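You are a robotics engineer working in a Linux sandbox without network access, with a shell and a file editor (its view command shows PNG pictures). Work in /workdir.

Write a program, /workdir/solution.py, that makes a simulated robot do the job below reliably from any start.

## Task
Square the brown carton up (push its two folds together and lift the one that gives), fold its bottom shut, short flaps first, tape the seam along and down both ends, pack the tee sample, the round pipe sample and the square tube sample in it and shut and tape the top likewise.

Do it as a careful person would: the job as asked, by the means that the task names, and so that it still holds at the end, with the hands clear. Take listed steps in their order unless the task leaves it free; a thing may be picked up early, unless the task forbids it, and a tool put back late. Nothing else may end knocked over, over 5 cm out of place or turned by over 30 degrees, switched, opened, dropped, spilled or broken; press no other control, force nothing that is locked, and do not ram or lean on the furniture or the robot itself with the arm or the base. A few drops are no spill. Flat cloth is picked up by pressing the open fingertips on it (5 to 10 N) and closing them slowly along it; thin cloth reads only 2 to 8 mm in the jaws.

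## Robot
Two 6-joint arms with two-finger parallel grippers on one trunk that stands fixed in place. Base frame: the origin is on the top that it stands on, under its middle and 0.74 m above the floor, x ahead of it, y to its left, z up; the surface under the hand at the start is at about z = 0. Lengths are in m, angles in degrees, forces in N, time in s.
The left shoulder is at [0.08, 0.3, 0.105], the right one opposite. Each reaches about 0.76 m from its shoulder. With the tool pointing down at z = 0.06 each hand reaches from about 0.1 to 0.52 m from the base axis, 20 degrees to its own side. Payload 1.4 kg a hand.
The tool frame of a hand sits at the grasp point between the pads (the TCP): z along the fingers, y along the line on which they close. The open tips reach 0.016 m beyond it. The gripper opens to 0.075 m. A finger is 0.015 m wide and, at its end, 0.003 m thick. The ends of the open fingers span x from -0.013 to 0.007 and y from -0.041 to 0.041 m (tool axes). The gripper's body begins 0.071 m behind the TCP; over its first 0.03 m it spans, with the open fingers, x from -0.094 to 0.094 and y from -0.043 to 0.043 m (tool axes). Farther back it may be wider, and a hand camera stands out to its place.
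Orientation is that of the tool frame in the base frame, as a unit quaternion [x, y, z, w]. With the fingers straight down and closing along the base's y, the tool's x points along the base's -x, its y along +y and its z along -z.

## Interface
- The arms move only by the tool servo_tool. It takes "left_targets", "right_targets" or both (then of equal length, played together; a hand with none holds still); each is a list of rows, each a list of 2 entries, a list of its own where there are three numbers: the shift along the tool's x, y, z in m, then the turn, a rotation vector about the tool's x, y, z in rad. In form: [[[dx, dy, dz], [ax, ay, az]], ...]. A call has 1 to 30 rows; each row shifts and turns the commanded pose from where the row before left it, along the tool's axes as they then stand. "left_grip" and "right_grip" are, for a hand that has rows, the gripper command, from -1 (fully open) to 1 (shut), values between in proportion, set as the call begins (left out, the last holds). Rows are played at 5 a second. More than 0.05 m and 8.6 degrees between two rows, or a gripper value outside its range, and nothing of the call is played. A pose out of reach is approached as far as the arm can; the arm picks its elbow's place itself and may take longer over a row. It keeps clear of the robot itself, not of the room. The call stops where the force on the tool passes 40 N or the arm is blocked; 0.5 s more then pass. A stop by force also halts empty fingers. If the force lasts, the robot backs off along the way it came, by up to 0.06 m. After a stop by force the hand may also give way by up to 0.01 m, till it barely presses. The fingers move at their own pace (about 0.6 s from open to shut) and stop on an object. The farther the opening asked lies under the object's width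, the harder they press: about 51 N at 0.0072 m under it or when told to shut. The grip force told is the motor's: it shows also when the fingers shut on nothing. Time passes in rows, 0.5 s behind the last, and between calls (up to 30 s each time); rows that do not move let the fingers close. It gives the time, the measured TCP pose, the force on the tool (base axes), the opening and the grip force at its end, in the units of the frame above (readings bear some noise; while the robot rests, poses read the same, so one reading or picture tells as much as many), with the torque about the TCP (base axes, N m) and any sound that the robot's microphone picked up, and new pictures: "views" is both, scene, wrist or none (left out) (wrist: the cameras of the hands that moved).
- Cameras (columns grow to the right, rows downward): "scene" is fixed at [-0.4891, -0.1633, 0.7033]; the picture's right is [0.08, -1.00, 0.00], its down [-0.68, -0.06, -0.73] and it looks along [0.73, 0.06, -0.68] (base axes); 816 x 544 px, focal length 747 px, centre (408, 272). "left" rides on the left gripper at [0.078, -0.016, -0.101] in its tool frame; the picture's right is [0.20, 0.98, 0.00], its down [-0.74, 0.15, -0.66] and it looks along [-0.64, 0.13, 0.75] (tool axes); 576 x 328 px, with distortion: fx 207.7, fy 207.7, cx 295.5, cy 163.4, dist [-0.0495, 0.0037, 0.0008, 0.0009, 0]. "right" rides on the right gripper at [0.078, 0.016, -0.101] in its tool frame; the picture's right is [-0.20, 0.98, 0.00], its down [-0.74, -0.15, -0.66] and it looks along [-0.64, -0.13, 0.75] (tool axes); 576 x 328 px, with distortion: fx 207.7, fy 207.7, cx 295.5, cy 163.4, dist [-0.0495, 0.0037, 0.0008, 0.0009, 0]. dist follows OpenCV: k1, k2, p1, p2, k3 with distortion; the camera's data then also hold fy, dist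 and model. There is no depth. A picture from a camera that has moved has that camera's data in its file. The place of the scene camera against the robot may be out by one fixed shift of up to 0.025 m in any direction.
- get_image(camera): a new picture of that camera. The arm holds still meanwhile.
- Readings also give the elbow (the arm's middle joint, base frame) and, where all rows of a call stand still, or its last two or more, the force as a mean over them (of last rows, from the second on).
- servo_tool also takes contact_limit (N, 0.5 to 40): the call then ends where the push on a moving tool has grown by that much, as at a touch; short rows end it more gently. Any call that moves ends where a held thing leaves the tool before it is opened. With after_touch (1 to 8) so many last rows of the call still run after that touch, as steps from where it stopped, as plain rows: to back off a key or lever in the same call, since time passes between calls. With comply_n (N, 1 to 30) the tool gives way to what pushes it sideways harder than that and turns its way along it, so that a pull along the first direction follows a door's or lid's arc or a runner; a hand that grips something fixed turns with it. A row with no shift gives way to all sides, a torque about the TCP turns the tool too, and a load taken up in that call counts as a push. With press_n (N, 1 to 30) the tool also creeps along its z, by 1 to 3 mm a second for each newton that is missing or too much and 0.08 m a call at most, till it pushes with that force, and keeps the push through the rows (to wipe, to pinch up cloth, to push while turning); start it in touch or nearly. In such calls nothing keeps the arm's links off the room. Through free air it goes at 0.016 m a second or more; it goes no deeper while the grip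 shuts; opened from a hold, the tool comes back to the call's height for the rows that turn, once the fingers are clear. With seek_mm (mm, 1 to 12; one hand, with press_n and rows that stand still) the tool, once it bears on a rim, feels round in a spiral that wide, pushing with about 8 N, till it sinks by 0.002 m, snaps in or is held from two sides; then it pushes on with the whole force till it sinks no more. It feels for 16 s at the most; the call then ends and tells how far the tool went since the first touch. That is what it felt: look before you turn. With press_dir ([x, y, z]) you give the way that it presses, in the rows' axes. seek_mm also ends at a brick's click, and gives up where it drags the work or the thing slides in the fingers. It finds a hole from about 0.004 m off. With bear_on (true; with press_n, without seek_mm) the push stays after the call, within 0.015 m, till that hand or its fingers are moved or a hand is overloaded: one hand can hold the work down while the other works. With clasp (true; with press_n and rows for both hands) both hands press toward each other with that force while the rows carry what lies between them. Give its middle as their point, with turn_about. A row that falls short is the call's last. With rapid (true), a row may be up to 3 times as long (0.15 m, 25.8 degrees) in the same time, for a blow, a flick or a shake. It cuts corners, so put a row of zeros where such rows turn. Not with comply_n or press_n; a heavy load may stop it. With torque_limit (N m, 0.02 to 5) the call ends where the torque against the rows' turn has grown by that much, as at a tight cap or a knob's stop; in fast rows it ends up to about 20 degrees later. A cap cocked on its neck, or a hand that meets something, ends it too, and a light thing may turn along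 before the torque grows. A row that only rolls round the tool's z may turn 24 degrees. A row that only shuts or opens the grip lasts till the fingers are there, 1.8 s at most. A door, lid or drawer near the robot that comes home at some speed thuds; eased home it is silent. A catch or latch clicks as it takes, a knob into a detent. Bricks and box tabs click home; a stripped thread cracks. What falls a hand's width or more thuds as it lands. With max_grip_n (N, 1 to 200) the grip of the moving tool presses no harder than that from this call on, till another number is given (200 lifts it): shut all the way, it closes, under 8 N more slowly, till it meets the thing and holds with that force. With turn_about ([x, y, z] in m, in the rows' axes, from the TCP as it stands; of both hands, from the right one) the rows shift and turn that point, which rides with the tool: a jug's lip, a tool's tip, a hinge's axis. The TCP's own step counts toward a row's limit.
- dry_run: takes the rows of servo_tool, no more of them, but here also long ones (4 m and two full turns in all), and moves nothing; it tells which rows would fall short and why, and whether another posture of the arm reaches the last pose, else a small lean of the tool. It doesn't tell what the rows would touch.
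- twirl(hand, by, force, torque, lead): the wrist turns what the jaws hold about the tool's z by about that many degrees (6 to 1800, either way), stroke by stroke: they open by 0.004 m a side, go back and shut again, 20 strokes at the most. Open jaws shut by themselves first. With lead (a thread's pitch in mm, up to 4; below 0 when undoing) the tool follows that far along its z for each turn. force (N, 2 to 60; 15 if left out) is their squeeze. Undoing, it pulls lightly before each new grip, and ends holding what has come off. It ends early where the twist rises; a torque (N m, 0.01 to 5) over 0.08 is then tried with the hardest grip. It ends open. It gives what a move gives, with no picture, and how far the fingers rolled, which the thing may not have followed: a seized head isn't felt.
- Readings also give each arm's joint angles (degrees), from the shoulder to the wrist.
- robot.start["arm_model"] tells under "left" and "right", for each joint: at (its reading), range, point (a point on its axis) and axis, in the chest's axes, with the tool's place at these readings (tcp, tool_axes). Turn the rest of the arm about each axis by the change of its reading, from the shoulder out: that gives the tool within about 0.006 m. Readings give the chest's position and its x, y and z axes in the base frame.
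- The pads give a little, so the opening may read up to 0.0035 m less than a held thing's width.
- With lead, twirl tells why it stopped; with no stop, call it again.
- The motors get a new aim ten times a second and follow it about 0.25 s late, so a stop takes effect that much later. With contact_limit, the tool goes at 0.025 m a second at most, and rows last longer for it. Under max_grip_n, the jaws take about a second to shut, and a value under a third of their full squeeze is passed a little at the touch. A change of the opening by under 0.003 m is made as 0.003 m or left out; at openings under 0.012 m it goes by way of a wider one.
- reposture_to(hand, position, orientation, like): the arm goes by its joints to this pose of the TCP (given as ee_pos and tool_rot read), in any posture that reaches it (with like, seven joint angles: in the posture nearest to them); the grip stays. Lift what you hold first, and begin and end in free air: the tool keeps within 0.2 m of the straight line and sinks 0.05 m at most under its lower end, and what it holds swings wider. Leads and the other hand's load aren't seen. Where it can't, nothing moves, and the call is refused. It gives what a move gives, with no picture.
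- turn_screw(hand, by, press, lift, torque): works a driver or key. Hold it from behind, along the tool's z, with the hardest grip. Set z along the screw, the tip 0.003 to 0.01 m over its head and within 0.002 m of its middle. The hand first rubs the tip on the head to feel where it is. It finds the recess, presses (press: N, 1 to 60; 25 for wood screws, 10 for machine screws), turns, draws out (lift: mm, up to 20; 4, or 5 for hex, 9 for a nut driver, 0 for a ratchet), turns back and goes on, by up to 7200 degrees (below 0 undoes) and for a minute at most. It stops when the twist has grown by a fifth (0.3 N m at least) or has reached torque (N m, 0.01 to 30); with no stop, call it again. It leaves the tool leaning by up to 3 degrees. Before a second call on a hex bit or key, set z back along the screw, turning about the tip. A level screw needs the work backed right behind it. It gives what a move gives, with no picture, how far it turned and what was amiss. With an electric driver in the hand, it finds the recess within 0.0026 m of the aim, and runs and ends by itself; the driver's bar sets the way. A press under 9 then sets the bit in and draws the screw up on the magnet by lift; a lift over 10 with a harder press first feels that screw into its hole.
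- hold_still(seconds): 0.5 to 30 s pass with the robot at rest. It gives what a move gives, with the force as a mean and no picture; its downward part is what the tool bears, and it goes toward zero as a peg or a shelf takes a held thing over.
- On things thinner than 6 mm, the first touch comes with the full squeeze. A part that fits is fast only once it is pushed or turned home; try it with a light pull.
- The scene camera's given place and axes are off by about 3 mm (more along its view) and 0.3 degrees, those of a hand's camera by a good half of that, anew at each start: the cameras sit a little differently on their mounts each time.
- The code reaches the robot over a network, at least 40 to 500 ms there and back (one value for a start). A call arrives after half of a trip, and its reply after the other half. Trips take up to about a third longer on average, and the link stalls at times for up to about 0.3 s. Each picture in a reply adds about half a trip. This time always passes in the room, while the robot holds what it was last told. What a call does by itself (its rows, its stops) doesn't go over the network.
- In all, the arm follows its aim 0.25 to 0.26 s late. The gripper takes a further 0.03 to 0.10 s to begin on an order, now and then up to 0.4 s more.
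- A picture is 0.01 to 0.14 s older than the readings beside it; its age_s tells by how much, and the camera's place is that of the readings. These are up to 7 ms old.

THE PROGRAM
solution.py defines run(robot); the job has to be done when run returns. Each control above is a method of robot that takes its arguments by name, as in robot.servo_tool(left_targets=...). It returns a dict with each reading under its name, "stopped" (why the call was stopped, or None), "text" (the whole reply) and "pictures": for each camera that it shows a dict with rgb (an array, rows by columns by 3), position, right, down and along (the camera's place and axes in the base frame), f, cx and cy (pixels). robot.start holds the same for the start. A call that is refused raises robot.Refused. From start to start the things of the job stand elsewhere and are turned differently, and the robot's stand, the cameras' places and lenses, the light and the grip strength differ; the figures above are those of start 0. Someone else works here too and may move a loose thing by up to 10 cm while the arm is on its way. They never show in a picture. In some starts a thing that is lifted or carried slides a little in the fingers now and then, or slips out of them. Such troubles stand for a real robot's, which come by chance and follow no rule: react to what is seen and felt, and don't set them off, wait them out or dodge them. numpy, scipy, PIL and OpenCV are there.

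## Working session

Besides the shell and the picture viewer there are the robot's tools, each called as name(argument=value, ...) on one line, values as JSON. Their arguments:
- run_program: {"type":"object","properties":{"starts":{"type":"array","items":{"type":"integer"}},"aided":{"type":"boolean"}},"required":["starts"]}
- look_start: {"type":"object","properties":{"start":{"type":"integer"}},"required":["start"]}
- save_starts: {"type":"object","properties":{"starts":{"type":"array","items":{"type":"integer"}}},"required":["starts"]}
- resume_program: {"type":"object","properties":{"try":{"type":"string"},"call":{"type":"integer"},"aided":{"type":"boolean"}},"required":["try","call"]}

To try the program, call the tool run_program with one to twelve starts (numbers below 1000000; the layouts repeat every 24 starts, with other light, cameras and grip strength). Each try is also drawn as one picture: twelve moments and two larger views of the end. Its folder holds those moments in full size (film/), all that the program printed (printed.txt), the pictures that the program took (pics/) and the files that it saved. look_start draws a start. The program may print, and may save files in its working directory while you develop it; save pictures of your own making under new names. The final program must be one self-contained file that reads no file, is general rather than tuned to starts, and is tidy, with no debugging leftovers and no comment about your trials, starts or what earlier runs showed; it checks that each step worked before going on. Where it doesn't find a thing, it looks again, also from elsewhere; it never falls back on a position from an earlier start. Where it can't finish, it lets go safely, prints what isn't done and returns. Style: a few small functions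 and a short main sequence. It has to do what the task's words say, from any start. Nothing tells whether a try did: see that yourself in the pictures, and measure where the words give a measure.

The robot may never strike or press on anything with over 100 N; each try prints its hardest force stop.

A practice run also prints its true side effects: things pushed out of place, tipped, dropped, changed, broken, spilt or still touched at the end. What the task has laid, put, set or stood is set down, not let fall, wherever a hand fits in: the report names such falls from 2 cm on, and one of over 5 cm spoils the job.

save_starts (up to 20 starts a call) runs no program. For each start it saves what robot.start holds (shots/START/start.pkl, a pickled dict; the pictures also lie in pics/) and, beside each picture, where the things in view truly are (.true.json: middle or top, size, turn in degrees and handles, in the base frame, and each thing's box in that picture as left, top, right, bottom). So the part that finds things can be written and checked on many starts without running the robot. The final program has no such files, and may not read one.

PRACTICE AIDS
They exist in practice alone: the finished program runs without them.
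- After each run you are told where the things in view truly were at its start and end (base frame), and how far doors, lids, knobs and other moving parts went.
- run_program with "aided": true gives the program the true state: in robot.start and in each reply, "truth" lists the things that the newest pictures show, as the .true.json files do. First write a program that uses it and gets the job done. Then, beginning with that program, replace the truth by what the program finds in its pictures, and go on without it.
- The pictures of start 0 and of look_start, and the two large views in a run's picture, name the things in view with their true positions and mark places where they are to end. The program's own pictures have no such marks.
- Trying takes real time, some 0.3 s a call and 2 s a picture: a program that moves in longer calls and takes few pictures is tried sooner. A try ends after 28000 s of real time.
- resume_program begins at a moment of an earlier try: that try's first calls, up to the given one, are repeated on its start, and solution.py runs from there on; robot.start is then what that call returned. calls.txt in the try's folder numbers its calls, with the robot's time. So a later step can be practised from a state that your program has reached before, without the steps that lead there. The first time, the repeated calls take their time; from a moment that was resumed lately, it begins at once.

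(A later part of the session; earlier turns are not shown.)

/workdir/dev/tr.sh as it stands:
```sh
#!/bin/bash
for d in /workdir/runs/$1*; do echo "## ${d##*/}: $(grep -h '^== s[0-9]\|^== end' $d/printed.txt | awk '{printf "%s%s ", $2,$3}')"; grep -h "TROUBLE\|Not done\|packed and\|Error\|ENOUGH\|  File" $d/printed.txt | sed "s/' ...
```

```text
truly, at the end (base frame, m): brown carton middle [0.398, -0.153, 0.052], turned -59.0 degrees; brown carton right top flap middle [0.37, -0.259, 0.095], turned to 96.6 degrees (shut 90.0, open 0.0); brown carton back top flap middle [0.302, -0.217, 0.103], turned to 90.2 degrees (shut 90.0, open 0.0); brown carton left top flap middle [0.297, -0.131, 0.097], turned to 92.9 degrees (shut 90.0, open 0.0); brown carton back wall middle [0.269, -0.237, 0.052], turned to 92.5 degrees (shut 90.0, open 0.0); brown carton left wall middle [0.276, -0.099, 0.052], turned to 87.5 degrees (shut 90.0, open 0.0); red tape gun middle [0.469, -0.48, 0.029], turned 50.0 degrees; brown carton front top flap middle [0.365, -0.173, 0.103], turned to 90.4 degrees (shut 90.0, open 0.0); leaflet middle [0.456, 0.008, 0.133], turned -41.0 degrees
truly, parts that move: brown carton back top flap turns from 90 (shut) to 0 (open) degrees: 0 at the start, 0 to 90.5 on the way, 90.2 at the end; brown carton back wall turns from 90 (shut) to 0 (open) degrees: 178 at the start, 45 to 178 on the way, 92.5 at the end; brown carton front top flap turns from 90 (shut) to 0 (open) degrees: 0 at the start, -1 to 90.4 on the way, 90.4 at the end; brown carton back bottom flap turns from 90 (shut) to 0 (open) degrees: 0 at the start, -1.2 to 90.6 on the way, 90 at the end; brown carton left top flap turns from 90 (shut) to 0 (open) degrees: 0 at the start, 0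 to 153.3 on the way, 92.9 at the end; brown carton left wall turns from 90 (shut) to 0 (open) degrees: 2 at the start, 2 to 135 on the way, 87.5 at the end; brown carton front bottom flap turns from 90 (shut) to 0 (open) degrees: 0 at the start, -0.4 to 90.6 on the way, 90 at the end; brown carton left bottom flap turns from 90 (shut) to 0 (open) degrees: 0 at the start, 0 to 155.4 on the way, 89.7 at the end

start 13: the program ran to its end; ended at 2185 s after 1103 calls; force stops 0; side effects: none; picture: runs/091_start13/film.png
truly, at the start (base frame, m): brown carton middle [0.146, -0.148, 0.002], turned -34.0 degrees; tee sample middle [0.566, -0.312, 0.018], turned -29.0 degrees; brown carton inside top [0.121, -0.185, 0.079], turned -34.0 degrees; round pipe sample middle [0.582, -0.552, 0.019], turned -111.0 degrees; square tube sample middle [0.754, -0.436, 0.015], turned 39.0 degrees; leaflet middle [0.392, 0.036, 0.133], turned -32.0 degrees; red tape gun middle [0.401, -0.48, 0.029], turned 50.0 degrees; brown carton right bottom flap middle [0.253, -0.321, 0.004], turned to -0.0 degrees (shut 90.0, open 0.0); brown carton back bottom flap middle [0.221, -0.305, 0.011], turned to 0.0 degrees (shut 90.0, open 0.0); brown carton left top flap middle [0.164, -0.058, 0.008], turned to 0.0 degrees (shut 90.0, open 0.0); brown carton front top flap middle [0.196, -0.074, 0.002], turned to 0.0 degrees (shut 90.0, open 0.0); brown carton back top flap middle [0.32, -0.157, 0.011], turned to 0.0 degrees (shut 90.0, open 0.0); brown carton back wall middle [0.271, -0.231, 0.011], turned to 178.0 degrees (shut 90.0, open 0.0); brown carton left wall middle [0.117, -0.128, 0.008], turned to 2.0 degrees (shut 90.0, open 0.0); brown carton front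 bottom flap middle [0.097, -0.222, 0.002], turned to 0.0 degrees (shut 90.0, open 0.0)
truly, at the end (base frame, m): brown carton middle [0.413, -0.097, 0.155], turned -36.0 degrees; tee sample middle [0.283, -0.511, 0.018], turned -47.0 degrees; round pipe sample middle [0.582, -0.552, 0.019], turned -111.0 degrees; square tube sample middle [0.534, -0.352, 0.015], turned -70.0 degrees; brown carton left top flap middle [0.28, -0.104, 0.079], turned to 7.5 degrees (shut 90.0, open 0.0); brown carton left wall middle [0.326, -0.033, 0.078], turned to 87.5 degrees (shut 90.0, open 0.0); brown carton front top flap middle [0.361, -0.169, 0.156], turned to -0.2 degrees (shut 90.0, open 0.0); brown carton left bottom flap middle [0.383, -0.019, 0.08], turned to 92.1 degrees (shut 90.0, open 0.0); brown carton front bottom flap middle [0.443, -0.056, 0.117], turned to 89.9 degrees (shut 90.0, open 0.0); brown carton back top flap middle [0.366, -0.172, 0.002], turned to 0.9 degrees (shut 90.0, open 0.0); brown carton back wall middle [0.418, -0.101, 0.002], turned to 92.5 degrees (shut 90.0, open 0.0); brown carton back bottom flap middle [0.448, -0.06, 0.04], turned to 89.6 degrees (shut 90.0, open 0.0); brown carton right top flap middle [0.454, -0.232, 0.079], turned to 4.5 degrees (shut 90.0, open 0.0); leaflet middle [0.454, 0.117, 0.133], turned -45.0 degrees; brown carton right wall middle [0.506, -0.165, 0.079], turned to 87.5 degrees (shut 90.0, open 0.0); red tape gun middle [0.424, -0.573, 0.029], turned 56.0 degrees
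truly, parts that move: brown carton right bottom flap turns from 90 (shut) to 0 (open) degrees: -0 at the start, -0 to 156.1 on the way, 92 at the end; brown carton back bottom flap turns from 90 (shut) to 0 (open) degrees: 0 at the start, -1.7 to 90.5 on the way, 89.6 at the end; brown carton left top flap turns from 90 (shut) to 0 (open) degrees: 0 at the start, 0 to 19.9 on the way, 7.5 at the end; brown carton front top flap turns from 90 (shut) to 0 (open) degrees: 0 at the start, -1.7 to 2.4 on the way, -0.2 at the end; brown carton back top flap turns from 90 (shut) to 0 (open) degrees: 0 at the start, -2.6 to 2.7 on the way, 0.9 at the end; brown carton back wall turns from 90 (shut) to 0 (open) degrees: 178 at the start, 45 to 178 on the way, 92.5 at the end; brown carton left wall turns from 90 (shut) to 0 (open) degrees: 2 at the start, 2 to 135 on the way, 87.5 at the end; brown carton front bottom flap turns from 90 (shut) to 0 (open) degrees: 0 at the start, 0 to 90.4 on the way, 89.9 at the end

start 16: the program ran to its end; ended at 2483 s after 1535 calls; force stops 0; side effects: none; picture: runs/091_start16/film.png
truly, at the start (base frame, m): tee sample middle [0.648, -0.331, 0.018], turned -69.0 degrees; brown carton inside top [0.116, -0.204, 0.079], turned -67.0 degrees; round pipe sample middle [0.385, -0.269, 0.019], turned -143.0 degrees; square tube sample middle [0.789, -0.465, 0.015], turned -100.0 degrees; brown carton right bottom flap middle [0.151, -0.39, 0.004], turned to -0.0 degrees (shut 90.0, open 0.0); brown carton back bottom flap middle [0.134, -0.359, 0.011], turned to 0.0 degrees (shut 90.0, open 0.0); brown carton back wall middle [0.215, -0.324, 0.011], turned to 178.0 degrees (shut 90.0, open 0.0); leaflet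 middle [0.406, -0.022, 0.133], turned -41.0 degrees; brown carton back top flap middle [0.297, -0.29, 0.011], turned to 0.0 degrees (shut 90.0, open 0.0); red tape gun middle [0.471, -0.551, 0.029], turned 50.0 degrees; brown carton front bottom flap middle [0.075, -0.221, 0.002], turned to 0.0 degrees (shut 90.0, open 0.0); brown carton left top flap middle [0.222, -0.121, 0.008], turned to 0.0 degrees (shut 90.0, open 0.0); brown carton left bottom flap middle [0.065, -0.187, 0.008], turned to 0.0 degrees (shut 90.0, open 0.0); brown carton front top flap middle [0.239, -0.152, 0.002], turned to 0.0 degrees (shut 90.0, open 0.0); brown carton left wall middle [0.144, -0.154, 0.008], turned to 2.0 degrees (shut 90.0, open 0.0)
truly, at the end (base frame, m): brown carton middle [0.389, -0.166, 0.052], turned -60.0 degrees; brown carton back top flap middle [0.293, -0.229, 0.103], turned to 90.2 degrees (shut 90.0, open 0.0); brown carton back wall middle [0.259, -0.248, 0.052], turned to 92.5 degrees (shut 90.0, open 0.0); brown carton left top flap middle [0.289, -0.143, 0.098], turned to 91.9 degrees (shut 90.0, open 0.0); brown carton left wall middle [0.269, -0.11, 0.052], turned to 87.5 degrees (shut 90.0, open 0.0); brown carton front top flap middle [0.356, -0.185, 0.103], turned to 90.3 degrees (shut 90.0, open 0.0); leaflet middle [0.421, -0.002, 0.133], turned -45.0 degrees; red tape gun middle [0.468, -0.547, 0.029], turned 45.0 degrees
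truly, parts that move: brown carton right bottom flap turns from 90 (shut) to 0 (open) degrees: -0 at the start, -0 to 156.3 on the way, 89.7 at the end; brown carton back bottom flap turns from 90 (shut) to 0 (open) degrees: 0 at the start, -1.7 to 90.7 on the way, 90 at the end; brown carton back wall turns from 90 (shut) to 0 (open) degrees: 178 at the start, 45 to 178 on the way, 92.5 at the end; brown carton back top flap turns from 90 (shut) to 0 (open) degrees: 0 at the start, -0.3 to 90.5 on the way, 90.2 at the end; brown carton front bottom flap turns from 90 (shut) to 0 (open) degrees: 0 at the start, -1.2 to 90.6 on the way, 90 at the end; brown carton left top flap turns from 90 (shut) to 0 (open) degrees: 0 at the start, 0 to 151.4 on the way, 91.9 at the end; brown carton left bottom flap turns from 90 (shut) to 0 (open) degrees: 0 at the start, 0 to 153.8 on the way, 89.7 at the end; brown carton front top flap turns from 90 (shut) to 0 (open) degrees: 0 at the start, -1.1 to 90.4 on the way, 90.3 at the end

start 19: the program ran to its end; ended at 2984 s after 1867 calls; force stops 0; side effects: none; picture: runs/091_start19/film.png
truly, at the start (base frame, m): brown carton middle [0.099, -0.16, 0.002], turned -46.0 degrees; tee sample middle [0.66, -0.415, 0.018], turned 50.0 degrees; brown carton inside top [0.067, -0.191, 0.079], turned -46.0 degrees; round pipe sample middle [0.717, -0.244, 0.019], turned 30.0 degrees; square tube sample middle [0.59, -0.347, 0.015], turned -71.0 degrees; red tape gun middle [0.401, -0.48, 0.029], turned 50.0 degrees; leaflet middle [0.356, -0.046, 0.133], turned -47.0 degrees; brown carton right bottom flap middle [0.168, -0.351, 0.004], turned to -0.0 degrees (shut 90.0, open 0.0); brown carton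 back bottom flap middle [0.14, -0.329, 0.011], turned to 0.0 degrees (shut 90.0, open 0.0); brown carton right wall middle [0.229, -0.292, 0.004], turned to 2.0 degrees (shut 90.0, open 0.0); brown carton left top flap middle [0.135, -0.075, 0.008], turned to 0.0 degrees (shut 90.0, open 0.0); brown carton back wall middle [0.204, -0.267, 0.011], turned to 178.0 degrees (shut 90.0, open 0.0); brown carton front top flap middle [0.163, -0.098, 0.002], turned to 0.0 degrees (shut 90.0, open 0.0); brown carton right top flap middle [0.289, -0.233, 0.004], turned to -0.0 degrees (shut 90.0, open 0.0); brown carton back top flap middle [0.267, -0.205, 0.011], turned to 0.0 degrees (shut 90.0, open 0.0); brown carton front bottom flap middle [0.036, -0.222, 0.002], turned to 0.0 degrees (shut 90.0, open 0.0)
truly, at the end (base frame, m): brown carton middle [0.48, -0.284, 0.052], turned -84.0 degrees; brown carton back top flap middle [0.366, -0.304, 0.103], turned to 90.0 degrees (shut 90.0, open 0.0); brown carton right top flap middle [0.411, -0.37, 0.096], turned to 94.8 degrees (shut 90.0, open 0.0); brown carton back wall middle [0.328, -0.308, 0.052], turned to 92.6 degrees (shut 90.0, open 0.0); brown carton right wall middle [0.417, -0.407, 0.052], turned to 87.4 degrees (shut 90.0, open 0.0); leaflet middle [0.369, -0.013, 0.133], turned -19.0 degrees; red tape gun middle [0.397, -0.498, 0.029], turned 50.0 degrees; brown carton front top flap middle [0.442, -0.289, 0.103], turned to 90.3 degrees (shut 90.0, open 0.0); brown carton left top flap middle [0.398, -0.223, 0.098], turned to 91.9 degrees (shut 90.0, open 0.0); brown carton left wall middle [0.392, -0.185, 0.052], turned to 87.4 degrees (shut 90.0, open 0.0)
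truly, parts that move: brown carton right bottom flap turns from 90 (shut) to 0 (open) degrees: -0 at the start, -0 to 156.4 on the way, 89.7 at the end; brown carton back bottom flap turns from 90 (shut) to 0 (open) degrees: 0 at the start, -0.2 to 90.6 on the way, 90 at the end; brown carton right wall turns from 90 (shut) to 0 (open) degrees: 2 at the start, 2 to 135 on the way, 87.4 at the end; brown carton left top flap turns from 90 (shut) to 0 (open) degrees: 0 at the start, 0 to 151.8 on the way, 91.9 at the end; brown carton back wall turns from 90 (shut) to 0 (open) degrees: 178 at the start, 45 to 178 on the way, 92.6 at the end; brown carton front top flap turns from 90 (shut) to 0 (open) degrees: 0 at the start, -1.2 to 90.4 on the way, 90.3 at the end; brown carton right top flap turns from 90 (shut) to 0 (open) degrees: -0 at the start, -0 to 156.5 on the way, 94.8 at the end; brown carton back top flap turns from 90 (shut) to 0 (open) degrees: 0 at the start, -2.6 to 90.4 on the way, 90 at the end

start 22: the program ran to its end; ended at 2181 s after 1589 calls; force stops 0; side effects: none; picture: runs/091_start22/film.png
truly, at the start (base frame, m): brown carton middle [0.169, -0.023, 0.002], turned -86.0 degrees; tee sample middle [0.478, -0.554, 0.018], turned 84.0 degrees; brown carton inside top [0.125, -0.026, 0.079], turned -86.0 degrees; round pipe sample middle [0.296, -0.379, 0.019], turned -35.0 degrees; square tube sample middle [0.408, -0.726, 0.015], turned 46.0 degrees; brown carton back top flap middle [0.268, -0.166, 0.011], turned to 0.0 degrees (shut 90.0, open 0.0); brown carton back wall middle [0.179, -0.172, 0.011], turned to 178.0 degrees (shut 90.0, open 0.0); leaflet middle [0.48, -0.094, 0.133], turned -106.0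 degrees; brown carton back bottom flap middle [0.091, -0.178, 0.011], turned to 0.0 degrees (shut 90.0, open 0.0); red tape gun middle [0.144, -0.523, 0.029], turned 5.0 degrees; brown carton front top flap middle [0.258, -0.017, 0.002], turned to 0.0 degrees (shut 90.0, open 0.0); brown carton left top flap middle [0.251, 0.018, 0.008], turned to 0.0 degrees (shut 90.0, open 0.0); brown carton left wall middle [0.167, 0.012, 0.008], turned to 2.0 degrees (shut 90.0, open 0.0); brown carton front bottom flap middle [0.08, -0.029, 0.002], turned to 0.0 degrees (shut 90.0, open 0.0); brown carton left bottom flap middle [0.082, 0.007, 0.008], turned to 0.0 degrees (shut 90.0, open 0.0)
truly, at the end (base frame, m): brown carton middle [0.316, -0.192, 0.052], turned -104.0 degrees; red tape gun middle [0.148, -0.522, 0.029], turned 4.0 degrees; brown carton left top flap middle [0.26, -0.106, 0.098], turned to 91.6 degrees (shut 90.0, open 0.0); brown carton left wall middle [0.268, -0.068, 0.052], turned to 87.5 degrees (shut 90.0, open 0.0); brown carton back top flap middle [0.203, -0.171, 0.103], turned to 90.1 degrees (shut 90.0, open 0.0); brown carton back wall middle [0.166, -0.162, 0.052], turned to 92.5 degrees (shut 90.0, open 0.0); brown carton front top flap middle [0.279, -0.183, 0.103], turned to 90.3 degrees (shut 90.0, open 0.0); brown carton left bottom flap middle [0.26, -0.106, 0.005], turned to 89.7 degrees (shut 90.0, open 0.0); brown carton back bottom flap middle [0.203, -0.171, 0.002], turned to 90.0 degrees (shut 90.0, open 0.0); brown carton front bottom flap middle [0.279, -0.183, 0.002], turned to 90.0 degrees (shut 90.0, open 0.0); leaflet middle [0.475, -0.088, 0.133], turned -112.0 degrees
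truly, parts that move: brown carton back top flap turns from 90 (shut) to 0 (open) degrees: 0 at the start, -2.4 to 90.5 on the way, 90.1 at the end; brown carton back wall turns from 90 (shut) to 0 (open) degrees: 178 at the start, 45 to 178 on the way, 92.5 at the end; brown carton back bottom flap turns from 90 (shut) to 0 (open) degrees: 0 at the start, -1.6 to 90.5 on the way, 90 at the end; brown carton front top flap turns from 90 (shut) to 0 (open) degrees: 0 at the start, -1 to 90.4 on the way, 90.3 at the end; brown carton left top flap turns from 90 (shut) to 0 (open) degrees: 0 at the start, 0 to 151.3 on the way, 91.6 at the end; brown carton left wall turns from 90 (shut) to 0 (open) degrees: 2 at the start, 2 to 135 on the way, 87.5 at the end; brown carton front bottom flap turns from 90 (shut) to 0 (open) degrees: 0 at the start, 0 to 90.5 on the way, 90 at the end; brown carton left bottom flap turns from 90 (shut) to 0 (open) degrees: 0 at the start, 0 to 157.2 on the way, 89.7 at the end

start 23: the program ran to its end; ended at 1253 s after 859 calls; force stops 0; side effects: none; picture: runs/091_start23/film.png
truly, at the start (base frame, m): brown carton middle [0.144, -0.195, 0.002], turned -52.0 degrees; tee sample middle [0.812, -0.411, 0.018], turned 51.0 degrees; brown carton inside top [0.109, -0.223, 0.079], turned -52.0 degrees; round pipe sample middle [0.549, -0.226, 0.019], turned -20.0 degrees; square tube sample middle [0.594, -0.35, 0.015], turned 104.0 degrees; brown carton back top flap middle [0.306, -0.259, 0.011], turned to 0.0 degrees (shut 90.0, open 0.0); red tape gun middle [0.401, -0.48, 0.029], turned 50.0 degrees; brown carton back wall middle [0.236, -0.314, 0.011], turned to 178.0 degrees (shut 90.0,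 open 0.0); leaflet middle [0.33, 0.008, 0.133], turned -58.0 degrees; brown carton front top flap middle [0.214, -0.141, 0.002], turned to 0.0 degrees (shut 90.0, open 0.0); brown carton back bottom flap middle [0.165, -0.368, 0.011], turned to 0.0 degrees (shut 90.0, open 0.0); brown carton left top flap middle [0.189, -0.116, 0.008], turned to 0.0 degrees (shut 90.0, open 0.0); brown carton left wall middle [0.122, -0.168, 0.008], turned to 2.0 degrees (shut 90.0, open 0.0); brown carton front bottom flap middle [0.074, -0.25, 0.002], turned to 0.0 degrees (shut 90.0, open 0.0); brown carton left bottom flap middle [0.055, -0.22, 0.008], turned to 0.0 degrees (shut 90.0, open 0.0); insulating tape middle [0.697, -0.548, 0.01], turned -51.0 degrees
truly, at the end (base frame, m): brown carton middle [0.324, -0.164, 0.155], turned -97.0 degrees; tee sample middle [0.314, -0.511, 0.018], turned 37.0 degrees; round pipe sample middle [0.549, -0.226, 0.019], turned -20.0 degrees; square tube sample middle [0.594, -0.35, 0.015], turned 104.0 degrees; brown carton left top flap middle [0.252, -0.049, 0.079], turned to 4.6 degrees (shut 90.0, open 0.0); brown carton right top flap middle [0.226, -0.268, 0.079], turned to -0.0 degrees (shut 90.0, open 0.0); brown carton left wall middle [0.337, -0.056, 0.078], turned to 87.5 degrees (shut 90.0, open 0.0); brown carton right wall middle [0.31, -0.278, 0.079], turned to 87.5 degrees (shut 90.0, open 0.0); brown carton front top flap middle [0.236, -0.154, 0.155], turned to 0.6 degrees (shut 90.0, open 0.0); brown carton back top flap middle [0.235, -0.16, 0.002], turned to 0.5 degrees (shut 90.0, open 0.0); brown carton right bottom flap middle [0.36, -0.246, 0.077], turned to 92.7 degrees (shut 90.0, open 0.0); brown carton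 back wall middle [0.323, -0.171, 0.002], turned to 92.5 degrees (shut 90.0, open 0.0); leaflet middle [0.418, 0.037, 0.133], turned -44.0 degrees; brown carton front bottom flap middle [0.374, -0.17, 0.117], turned to 90.3 degrees (shut 90.0, open 0.0); brown carton back bottom flap middle [0.373, -0.176, 0.04], turned to 90.3 degrees (shut 90.0, open 0.0); red tape gun middle [0.445, -0.548, 0.029], turned 44.0 degrees
truly, parts that move: brown carton back top flap turns from 90 (shut) to 0 (open) degrees: 0 at the start, -1.7 to 2.6 on the way, 0.5 at the end; brown carton back wall turns from 90 (shut) to 0 (open) degrees: 178 at the start, 45 to 178 on the way, 92.5 at the end; brown carton front top flap turns from 90 (shut) to 0 (open) degrees: 0 at the start, -1.2 to 1.1 on the way, 0.6 at the end; brown carton back bottom flap turns from 90 (shut) to 0 (open) degrees: 0 at the start, -1.1 to 90.5 on the way, 90.3 at the end; brown carton left top flap turns from 90 (shut) to 0 (open) degrees: 0 at the start, 0 to 19.4 on the way, 4.6 at the end; brown carton left wall turns from 90 (shut) to 0 (open) degrees: 2 at the start, 2 to 135 on the way, 87.5 at the end; brown carton front bottom flap turns from 90 (shut) to 0 (open) degrees: 0 at the start, -0.1 to 90.4 on the way, 90.3 at the end; brown carton left bottom flap turns from 90 (shut) to 0 (open) degrees: 0 at the start, 0 to 155.9 on the way, 91.6 at the end
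```

```bash
cd /workdir && cp -r src /tmp/src_091 && dev/tr.sh 091 900
```

```text
## 091_start1: s0@32 s1@131 s2@259 s3@318 s4@557 s5@783 s6@842 s7@897 s8@944 s9@1066 end@1305 
T #627  1 (left hand): the arm was blocked (hand on something outside) [tape:2032 hold_seam:1916 play:2448]
T #1244  1 (left hand): the arm was blocked (hand on something outside) [shut:1875 fold_held:1828 move:644 play:2448]
T #1272  1 (left hand): the arm was blocked (hand on something outside) [shut:1875 fold_held:1828 move:644 play:2448]
T #1305  1 (left hand): the arm was blocked (hand on something outside) [shut:1875 fold_held:1828 move:644 play:2448]
ENOUGH
## 091_start10: s0@32 s1@81 s2@225 s3@273 s4@496 s5@665 s6@720 s7@774 s8@826 s9@874 s10@1073 s11@1217 s12@1339 end@1339 
T #1318 the leaflet is not to be seen [tidy:2272 move_leaflet:2109]
The carton is packed and taped.
## 091_start12: s0@45 s1@197 s2@319 s3@366 s4@589 s5@770 s6@826 s7@910 s8@991 s9@1103 s10@1308 s11@1451 s12@1510 end@1510 
The carton is packed and taped.
## 091_start13: s0@67 s1@161 s2@306 s3@355 s4@585 s5@759 end@1103 
T #832 the carton is not upright []
T #931 the carton does not stay put [turn_upright:1661 clasp:1552]
T #1027 the carton is not upright []
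T #1103 the carton is not upright []
ENOUGH
## 091_start16: s0@32 s1@124 s2@238 s3@294 s4@548 s5@721 s6@777 s7@867 s8@990 s9@1111 s10@1318 s11@1458 s12@1535 end@1535 
T #884 the round pipe sample was missed [<lambda>:2326 pack:2303 fetch:2289]
T #914 the round pipe sample is not to be seen [<lambda>:2326 pack:2303 fetch:2287]
The carton is packed and taped.
## 091_start19: s0@32 s1@120 s2@342 s3@394 s4@646 s5@813 s6@871 s7@983 s8@1035 s9@1124 s10@1551 s11@1751 end@1867 
T #182  2 (right hand): the arm was blocked [square_up:1518 push_folds:1463 play:2448]
T #1434  4 (left hand): the arm was blocked [shut:1859 slide:1578 clasp:1559 play:2448]
T #1461  4 (left hand): the arm was blocked [shut:1859 slide:1578 clasp:1559 play:2448]
T #1867 not everything is back in its place []
ENOUGH
## 091_start2: s0@32 s1@204 s2@326 s3@373 s4@637 s5@809 s6@847 s7@939 s8@1037 s9@1093 s10@1297 s11@1429 s12@1468 end@1468 
The carton is packed and taped.
## 091_start22: s0@34 s1@81 s2@225 s3@275 s4@517 s5@847 s6@885 s7@943 s8@1012 s9@1098 s10@1298 s11@1494 s12@1589 end@1589 
T #687 the tape does not cover the seam []
The carton is packed and taped.
## 091_start23: s0@32 s1@141 s2@258 s3@302 s4@540 s5@715 end@858 
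T #762 the arms would meet the robot [turn_upright:1661 clasp:1556 moves:647 play:2448 play:619]
T #793 the arms would meet the robot [turn_upright:1661 clasp:1556 moves:647 play:2448 play:619]
T #825 the arms would meet the robot [turn_upright:1661 clasp:1559 play:2448 play:619]
T #858 the arms would meet the robot [turn_upright:1661 clasp:1559 play:2448 play:619]
ENOUGH
## 091_start3: s0@32 s1@204 s2@326 s3@374 s4@606 s5@780 end@1104 
T #861 the carton is not upright []
T #943 the carton is not upright []
T #1022 the carton is not upright []
T #1104 the carton is not upright []
ENOUGH
## 091_start6: s0@35 s1@94 s2@219 s3@264 s4@518 s5@692 s6@731 s7@817 s8@864 s9@951 s10@1154 s11@1286 s12@1297 end@1297 
The carton is packed and taped.
## 091_start9: s0@38 end@539 
T #191 the round pipe sample is not to be seen [make_room:2246 draw_near:2172 inspect:1236]
T #311 the round pipe sample is not to be seen [make_room:2246 draw_near:2172 inspect:1236]
T #426 the round pipe sample is not to be seen [make_room:2246 draw_near:2172 inspect:1236]
T #539 the round pipe sample is not to be seen [make_room:2246 draw_near:2172 inspect:1236]
ENOUGH
```

```bash
cd /workdir && sed -n '/^PINS/,$p' src/g_square.py; grep -n "PINS\b" src/g_square.py | head -3; cat dev/hist.py
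```

```text
PINS = {L: (0, 20, 0), R: (135, 25, 0)}     # how the fingers usually point at the end walls


def pin(h, F, off, *angles):
    """A fingertip on an end wall; F lies midway between the two walls."""
    return tip(F, X * SIDE[h] * (LONG + WALL + .001 + off), *angles)


def pin_room(b, h, way, angles, skip):
    """How well a hand that points so fits on the end wall all along the way, with only its tip touching."""
    poses = [pin(h, way[0], .025, *angles)] + [pin(h, F, 0, *angles) for F in way]
    return np.minimum(b.fit(h, poses, skip, force=way[0][..., :3, 0] * -6 * SIDE[h]),
                      skim(h, pointing(*angles), X * SIDE[h]) / 800)


def clasp(b, course, force):
    """Holds the carton between a fingertip on each end wall, and takes their middle through the frames of course()."""
    def plan():
        way = course()
        for h, usual in PINS.items():
            angles[h] = choose(lambda *x: pin_room(b, h, way, x, ('carton', 'arm')), usual, (45, 40, 180), .02)
        print('#pins', {h: (I(a), round(float(pin_room(b, h, way, a, ('carton', 'arm'))), 3)) for h, a in angles.items()})
        return {h: pin(h, way[0], .025, *angles[h]) for h in BASE}

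    angles = {}
    approach(b, b.carton, plan, {L: 0, R: 0})
    way = course()
    b.moves({h: pin(h, way[0], .015, *angles[h]) for h in BASE})
    b.settle(L, R)
    b.moves({h: pin(h, way[0], 0, *angles[h]) for h in BASE}, .008)
    for F, G in zip([way[0]] + way, way):
        b.push = {h: [(-SIDE[h] * G[:3, 0] * force, END)] for h in BASE}
        b.play({h: [pin(h, M, 0, *angles[h]) for M in line(F, G, .008, 2) + [G] * 2] for h in BASE})
        b.say('pin', L, R)
        if norm(xf(b.pose(L), END) - xf(b.pose(R), END)) < 2 * LONG - .02:
            break
    b.relax(L, R)
    b.hold(2)
    b.moves({h: pin(h, G, .025, *angles[h]) for h in BASE}, .008)


def slide(b, goal, within=(.012, 4)):
    """Slides the open carton to the goal. The fingers press a little aslant, so that it stays square."""
    def course():
        c = b.carton
        F = T(Z * max(c.height - .02, .07), rz((c.x[3] - 90) / 3)) if c.height else T(ry(-c.x[3])[:, 0] * .05, ry(-3))
        return [M @ F for M in (c.pose, lerp(c.pose, aim, .5), aim)]

    aim = goal
    for _ in range(3):
        if (V(*dist(b.carton.pose, goal)) > within).any():
            clasp(b, course, 3.5 if b.samples else 8)
            b.carton = see(b, b.carton.but(goal))
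            if (V(*dist(b.carton.pose, aim)) < (.025, 10)).all():
                aim = lerp(goal, aim @ inv(b.carton.pose) @ goal, .7)


def nip(C, angle, slant, x, off=0):
    """Jaws on the near edge of the lying carton's roof, coming in aslant from the left."""
    return C @ T(fold(angle) + V(x - LONG, -.107 - off, WALL / 2), rz(-slant) @ frame(Y, -X)) @ T(Z * -off)


def tipped(C, angle):
    """The lying carton's frame when it has been tipped away from the robot and still touches the bench."""
    return C @ T(Z * (.126 * np.sin(rad(angle)) + .079 * np.cos(rad(angle))), rx(-angle)) @ T(Z * -.079)


def nip_room(b, C, slant, x):
    poses = [nip(C, 90, slant, x, .028)] + [nip(tipped(C, a), 90, slant, x) for a in (0, 30)]
    corner = xf(inv(nip(T(), 90, slant, x)), (-.112, -.1215, .156))[..., 0]
    return np.minimum(b.fit(L, poses, ['carton'], .04), corner - .001)


def stand_up(b, goal):
    """Takes the lying carton by its near flap and stands it at the goal, bottom up."""
    def plan():
        grasp[:] = choose(lambda *x: nip_room(b, b.carton.pose, *x), (58, -.04), (20, .06), .02)
        return {L: nip(b.carton.pose, b.carton.x[3], *grasp, .03)}

    grasp = np.zeros(2)
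    withdraw(b, R)
    approach(b, b.carton, plan, {L: .04})
    c = b.carton
    b.move(L, plan()[L])
    b.settle(L)
    b.move(L, nip(c.pose, c.x[3], *grasp), .01)
    b.settle(L)
    b.grip(L, 1)
    b.say('nip', L)
    b.press(L, Z * -2.5)
    b.follow({L: [nip(c.pose, a, *grasp) for a in np.arange(c.x[3], 108, 2)]}, .01, 2)
    b.say('lean', L)
    b.relax(L)
    b.play({L: [nip(c.pose, a, *grasp) for a in range(106, 90, -2)]})
    b.say('back', L)
    b.push[L] = [(Z * 1.2, Z * .09)]
    way = [shift(tipped(lerp(c.pose, goal, (a / 90) ** 2), a), Z * min(a / 1500, .01)) for a in range(2, 91, 2)]
    b.play({L: [nip(C, 92, *grasp) for C in way]})
    b.settle(L)
    b.say('over', L)
    b.relax(L)
    b.nudge(L, Z * -.012, .003)
    b.say('down', L)
    b.grip(L, jaws(.03))
    b.move(L, nip(tipped(goal, 90), 92, *grasp, .03), .01)
    b.carton = see(b, c.but(goal, 88, height=BOTTOM_UP), c, c.but(goal))


def turn_bottom_up(b):
    for _ in range(3):
        if b.carton.height == LYING:
            slide(b, TIPPING)
            stand_up(b, FOLDING)
    if b.carton.height != BOTTOM_UP:
        raise Trouble('the carton does not stand')


def turned(c):
    """What may become of the carton that is turned off its open top."""
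    return [c.but(angle=90, upper=np.zeros(4), lower=SHUT, height=h) for h in (UPRIGHT, LYING)] + [c]


def turn_upright(b):
    """Lifts the carton by two points off its middle, so that it swings round, and sets it down on its taped bottom."""
    def course():
        if b.carton.height == LYING:
            first, *way = (-.033, .07), (0, .128), (0, .128), (0, .1), (.009, .083)
        else:
            first, *way = (-.037, .098), (0, .162), (0, .162), (-.035, .15), (.05, .124), (.037, .078)
        return [b.carton.pose @ T((0, *first))] + [goal @ T((0, *p)) for p in way]

    goal = FOLDING @ flat(-.012, .01, -8)
    for _ in range(4):
        if b.carton.height != UPRIGHT:
            clasp(b, course, 7)
            b.carton = see(b, *turned(b.carton.but(goal)))
    if b.carton.height != UPRIGHT:
        raise Trouble('the carton is not upright')
    slide(b, TAPING)
147:PINS = {L: (0, 20, 0), R: (135, 25, 0)}     # how the fingers usually point at the end walls
166:        for h, usual in PINS.items():
# hist.py RUN a b [lr] : state per call, tips in the true carton frame
exec(open('/workdir/dev/vis.py').read())
lg=load(sys.argv[1])['log'];a,z=int(sys.argv[2]),int(sys.argv[3]);hs=[h for h in BASE if h[0] in (sys.argv[4] if len(sys.argv)>4 else 'lr')];last=None
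for e in lg:
    if a<=e['n']<=z:
        b=Dev(Still(e['r']));b.fix=e['fix'];BASE.update({h:BUILT[h]+b.fix[SLOT[h]+6:][:3] for h in BASE});b._seen=e['seen'];M=cpose(b) if b._seen else None
        if M is not None and M[2,1]<-.7: M=M@T(axes=rx(90))
        elif M is not None and M[2,1]>.7: M=M@T(axes=rx(-90))
        o=''.join(f" |{h[0]} {'t'+I(xf(inv(M)@b.pose(h),END)*1000) if M is not None else I(b.pose(h)[:3,3]*1000)} e{I((np.eye(3) if M is None else M[:3,:3].T)@(b.pose(h)-e['goal'][h])[:3,3]*1000)} F{I((np.eye(3) if M is None else M[:3,:3].T)@b.force(h))} g{b.gap(h)*1000:.0f}" for h in hs)
        s=carton_state(b).replace('T1/-0/?/0','')
        k=(e['r']['time'])
        if k!=last: print(e['n'],o,s)
        last=k
```

```bash
cd /workdir && awk '/== s5/{f=1} f' runs/091_start3/printed.txt | head -50 | cut -c1-260
```

```text
== s5 @780 t1440 W87.5 B95/95/90/90 T7/-0/0/? C(326,-212,127)(-51,0,-90)
#pins {'left': ('(0,20,0)', 0.024), 'right': ('(125,32,-169)', 0.009)}
#786 find carton 3v 0.87 (326,-214,-51,93,94,90,94,88)  err (0,-2)(0,0)
#792 pin |l p(216,-137,104) e(1,0,-2) a(0,0,0) F(-6,11,-1) g0 |r p(366,-339,104) e(-1,1,-1) a(0,0,0) F(6,-9,-2) g0 W87.5 B95/95/90/90 T7/-0/0/1 C(325,-215,127)(-49,0,-90)
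#793 pin |l p(239,-75,162) e(-2,0,-7) a(1,0,0) F(-3,2,-3) g0 |r p(364,-292,166) e(0,3,-2) a(0,1,0) F(7,-12,0) g0 W87.5 B92/93/90/90 T7/-0/0/1 C(343,-165,130)(-57,-3,-160)
#794 pin |l p(240,-76,165) e(-1,-2,-4) a(0,0,0) F(-3,2,-4) g0 |r p(361,-286,166) e(-4,9,-3) a(1,2,1) F(6,-9,0) g0 W87.5 B92/93/90/90 T16/-0/0/1 C(363,-160,92)(-72,-2,166)
#795 pin |l p(214,-98,168) e(3,-5,10) a(-3,-1,0) F(-1,4,4) g0 |r p(331,-304,157) e(-5,10,0) a(2,1,1) F(4,0,2) g0 W87.5 B92/93/90/90 T20/0/-0/1 C(340,-172,92)(-75,2,167)
#796 pin |l p(285,-56,145) e(1,-8,14) a(-3,-1,-1) F(-4,3,5) g0 |r p(406,-262,142) e(-1,7,11) a(4,-1,0) F(-3,-2,1) g0 W87.5 B92/93/90/90 T19/0/0/1 C(420,-131,84)(-74,0,173)
#797 pin |l p(281,-67,109) e(8,-12,24) a(-5,-2,0) F(0,3,4) g0 |r p(388,-263,91) e(-9,12,6) a(4,1,1) F(2,-1,4) g0 W87.5 B92/93/?/90 T10/1/-0/1 C(428,-124,80)(-76,0,178)
#802 find carton 3v 0.77 (353,-148,-77,94,-2,-1,0,0) g1 err (-74,-20)(0,2)
#pins {'left': ('(23,17,-8)', 0.018), 'right': ('(132,23,-179)', 0.02)}
#807 find carton 3v 0.75 (354,-147,-78,94,-1,-2,-1,-1)  err (-72,-19)(-1,2)
#813 pin |l p(296,-41,96) e(5,-12,19) a(-4,-2,-1) F(-3,8,1) g0 |r p(333,-271,71) e(-4,7,-3) a(2,3,0) F(3,-5,-2) g0 W87.5 B?/?/90/90 T13/6/-0/1 C(427,-129,85)(-77,3,180)
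#814 pin |l p(237,-90,148) e(0,-12,14) a(-4,0,-1) F(-1,9,-2) g0 |r p(356,-288,134) e(-10,9,1) a(2,2,3) F(-4,3,1) g0 W87.5 B?/?/90/90 T15/7/-0/1 C(385,-123,94)(-55,1,157)
#815 pin |l p(237,-90,148) e(0,-12,14) a(-4,0,-1) F(0,9,-2) g0 |r p(356,-288,134) e(-10,9,1) a(2,2,3) F(-4,4,1) g0 W87.5 B?/?/90/90 T15/7/-0/1 C(385,-123,94)(-55,1,157)
#816 pin |l p(237,-90,120) e(0,-12,14) a(-4,0,-1) F(0,1,4) g0 |r p(357,-287,105) e(-10,9,0) a(1,1,3) F(1,-2,3) g0 W87.5 B?/?/90/90 T16/7/-0/1 C(393,-121,87)(-56,0,169)
#817 pin |l p(244,-88,105) e(0,-15,16) a(-5,0,-1) F(-3,1,4) g0 |r p(365,-284,86) e(-9,8,-1) a(2,4,1) F(0,-3,3) g0 W87.5 B?/?/90/90 T16/7/-0/1 C(401,-117,84)(-55,1,175)
#822 find carton 3v 0.77 (344,-163,-56,94,-1,-1,0,0) g1 err (-63,-43)(0,1)
#pins {'left': ('(0,20,0)', 0.024), 'right': ('(132,22,180)', 0.02)}
#827 find carton 3v 0.80 (344,-159,-58,93,0,-1,1,-1)  err (-64,-40)(-1,0)
#833 pin |l p(253,-77,96) e(6,-10,19) a(-4,-2,0) F(-4,7,1) g0 |r p(370,-280,72) e(-3,9,-3) a(1,1,1) F(4,-6,-3) g0 W87.5 B?/?/90/90 T14/6/-0/1 C(406,-116,83)(-57,2,180)
#834 pin |l p(246,-82,149) e(5,-8,14) a(-3,-1,0) F(1,2,-6) g0 |r p(358,-285,132) e(-9,12,0) a(1,2,3) F(2,0,-4) g0 W87.5 B?/?/90/90 T15/8/-0/1 C(391,-118,97)(-55,3,159)
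#835 pin |l p(246,-82,149) e(5,-8,13) a(-3,-1,0) F(1,1,-6) g0 |r p(358,-285,132) e(-9,12,0) a(1,2,3) F(2,0,-4) g0 W87.5 B?/?/90/90 T15/8/-0/1 C(391,-118,96)(-55,3,159)
#836 pin |l p(247,-85,130) e(5,-10,22) a(-5,-2,0) F(0,2,4) g0 |r p(358,-285,103) e(-9,11,-2) a(0,1,3) F(1,0,3) g0 W87.5 B?/?/90/90 T16/8/-0/1 C(397,-119,94)(-57,3,169)
#837 pin |l p(256,-82,114) e(7,-12,24) a(-5,-2,0) F(-2,1,4) g0 |r p(366,-281,83) e(-8,11,-4) a(0,2,2) F(0,-3,3) g0 W87.5 B?/?/90/90 T16/8/-0/1 C(407,-116,90)(-57,4,176)
#842 find carton 3v 0.79 (351,-155,-59,93,1,-2,1,-2) g2 err (-64,-40)(-2,1)
#pins {'left': ('(0,20,0)', 0.024), 'right': ('(133,27,-173)', 0.02)}
#847 find carton 3v 0.82 (349,-153,-58,92,1,-2,1,-1)  err (-65,-39)(-1,0)
#853 pin |l p(258,-68,92) e(4,-8,15) a(-3,-2,0) F(-4,6,0) g0 |r p(371,-274,75) e(-6,9,-1) a(1,2,1) F(5,-6,-2) g0 W87.5 B?/?/90/90 T13/6/-0/1 C(411,-110,81)(-58,1,-180)
#854 pin |l p(249,-83,149) e(8,-8,14) a(-4,-1,1) F(1,1,-6) g0 |r p(354,-285,134) e(-13,11,0) a(1,4,3) F(1,0,-4) g0 W87.5 B?/?/90/90 T9/0/-0/1 C(392,-134,79)(-51,0,180)
#855 pin |l p(249,-83,150) e(8,-8,14) a(-4,-1,1) F(1,0,-5) g0 |r p(354,-285,134) e(-13,11,0) a(1,4,3) F(1,0,-4) g0 W87.5 B?/?/90/90 T9/0/-0/1 C(391,-134,79)(-51,0,180)
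#856 pin |l p(251,-88,135) e(9,-13,27) a(-6,-2,1) F(1,0,4) g0 |r p(353,-285,104) e(-14,12,-1) a(0,3,3) F(1,0,3) g0 W87.5 B?/?/90/90 T10/0/-0/1 C(395,-138,79)(-50,0,180)
#861 find carton 3v 0.82 (345,-199,-48,93,2,-3,2,-2) g2 err (-54,-52)(-2,0)
TROUBLE #861 the carton is not upright []
#868 find carton 3v 0.80 (346,-202,-46,94,2,-3,2,-2) g0 err (-53,-54)(0,1)
#pins {'left': ('(0,20,0)', 0.024), 'right': ('(127,33,-169)', 0.011)}
#877 find carton 3v 0.79 (344,-198,-47,93,1,-2,2,-2)  err (-55,-50)(-2,0)
#883 pin |l p(237,-140,100) e(5,-14,23) a(-5,-1,0) F(-2,6,1) g0 |r p(386,-306,79) e(-10,12,2) a(3,4,1) F(6,-5,-2) g0 W87.5 B?/?/90/? T9/2/-0/1 C(402,-136,78)(-51,0,180)
#884 pin |l p(248,-89,163) e(7,-15,28) a(-6,-2,0) F(1,-6,0) g0 |r p(353,-281,134) e(-12,14,-1) a(2,4,2) F(4,-6,0) g0 W87.5 B?/?/90/? T9/1/-1/1 C(413,-111,78)(-68,0,180)
#889 find carton 3v 0.75 (342,-143,-67,92,-1,-1,1,0) g1 err (-72,-29)(1,0)
#pins {'left': ('(1,21,-10)', 0.021), 'right': ('(132,24,-178)', 0.02)}
#894 find carton 3v 0.80 (343,-143,-68,93,-1,-2,1,0)  err (-71,-29)(0,1)
#900 pin |l p(272,-44,94) e(7,-9,17) a(-3,-2,0) F(-4,8,0) g0 |r p(341,-264,73) e(-7,11,-1) a(1,2,1) F(4,-7,-3) g0 W87.5 B?/?/90/90 T16/7/-1/1 C(415,-111,79)(-69,0,180)
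#901 pin |l p(248,-87,153) e(6,-13,17) a(-4,-2,0) F(1,2,-5) g0 |r p(354,-283,133) e(-12,14,0) a(1,3,3) F(-4,6,0) g0 W87.5 B?/?/90/90 T9/1/-1/1 C(415,-117,82)(-57,0,176)
#906 find carton 3v 0.78 (351,-160,-59,93,-1,-2,1,0) g1 err (-66,-40)(0,0)
#pins {'left': ('(0,20,0)', 0.024), 'right': ('(133,27,-172)', 0.02)}
#911 find carton 3v 0.79 (351,-158,-59,93,0,-1,0,0)  err (-66,-39)(0,0)
#917 pin |l p(261,-76,98) e(5,-11,20) a(-4,-2,0) F(-3,8,1) g0 |r p(373,-280,72) e(-5,8,-4) a(0,2,1) F(5,-7,-3) g0 W87.5 B?/?/90/90 T14/6/-1/1 C(417,-117,82)(-59,2,180)
#918 pin |l p(250,-86,159) e(9,-11,24) a(-5,-2,1) F(2,0,-5) g0 |r p(356,-282,129) e(-11,14,-4) a(1,3,3) F(1,1,-4) g0 W87.5 B?/?/90/90 T9/0/-1/1 C(416,-119,79)(-52,0,180)
#923 find carton 3v 0.85 (358,-168,-53,92,1,-3,2,-1) g2 err (-60,-46)(-2,0)
```

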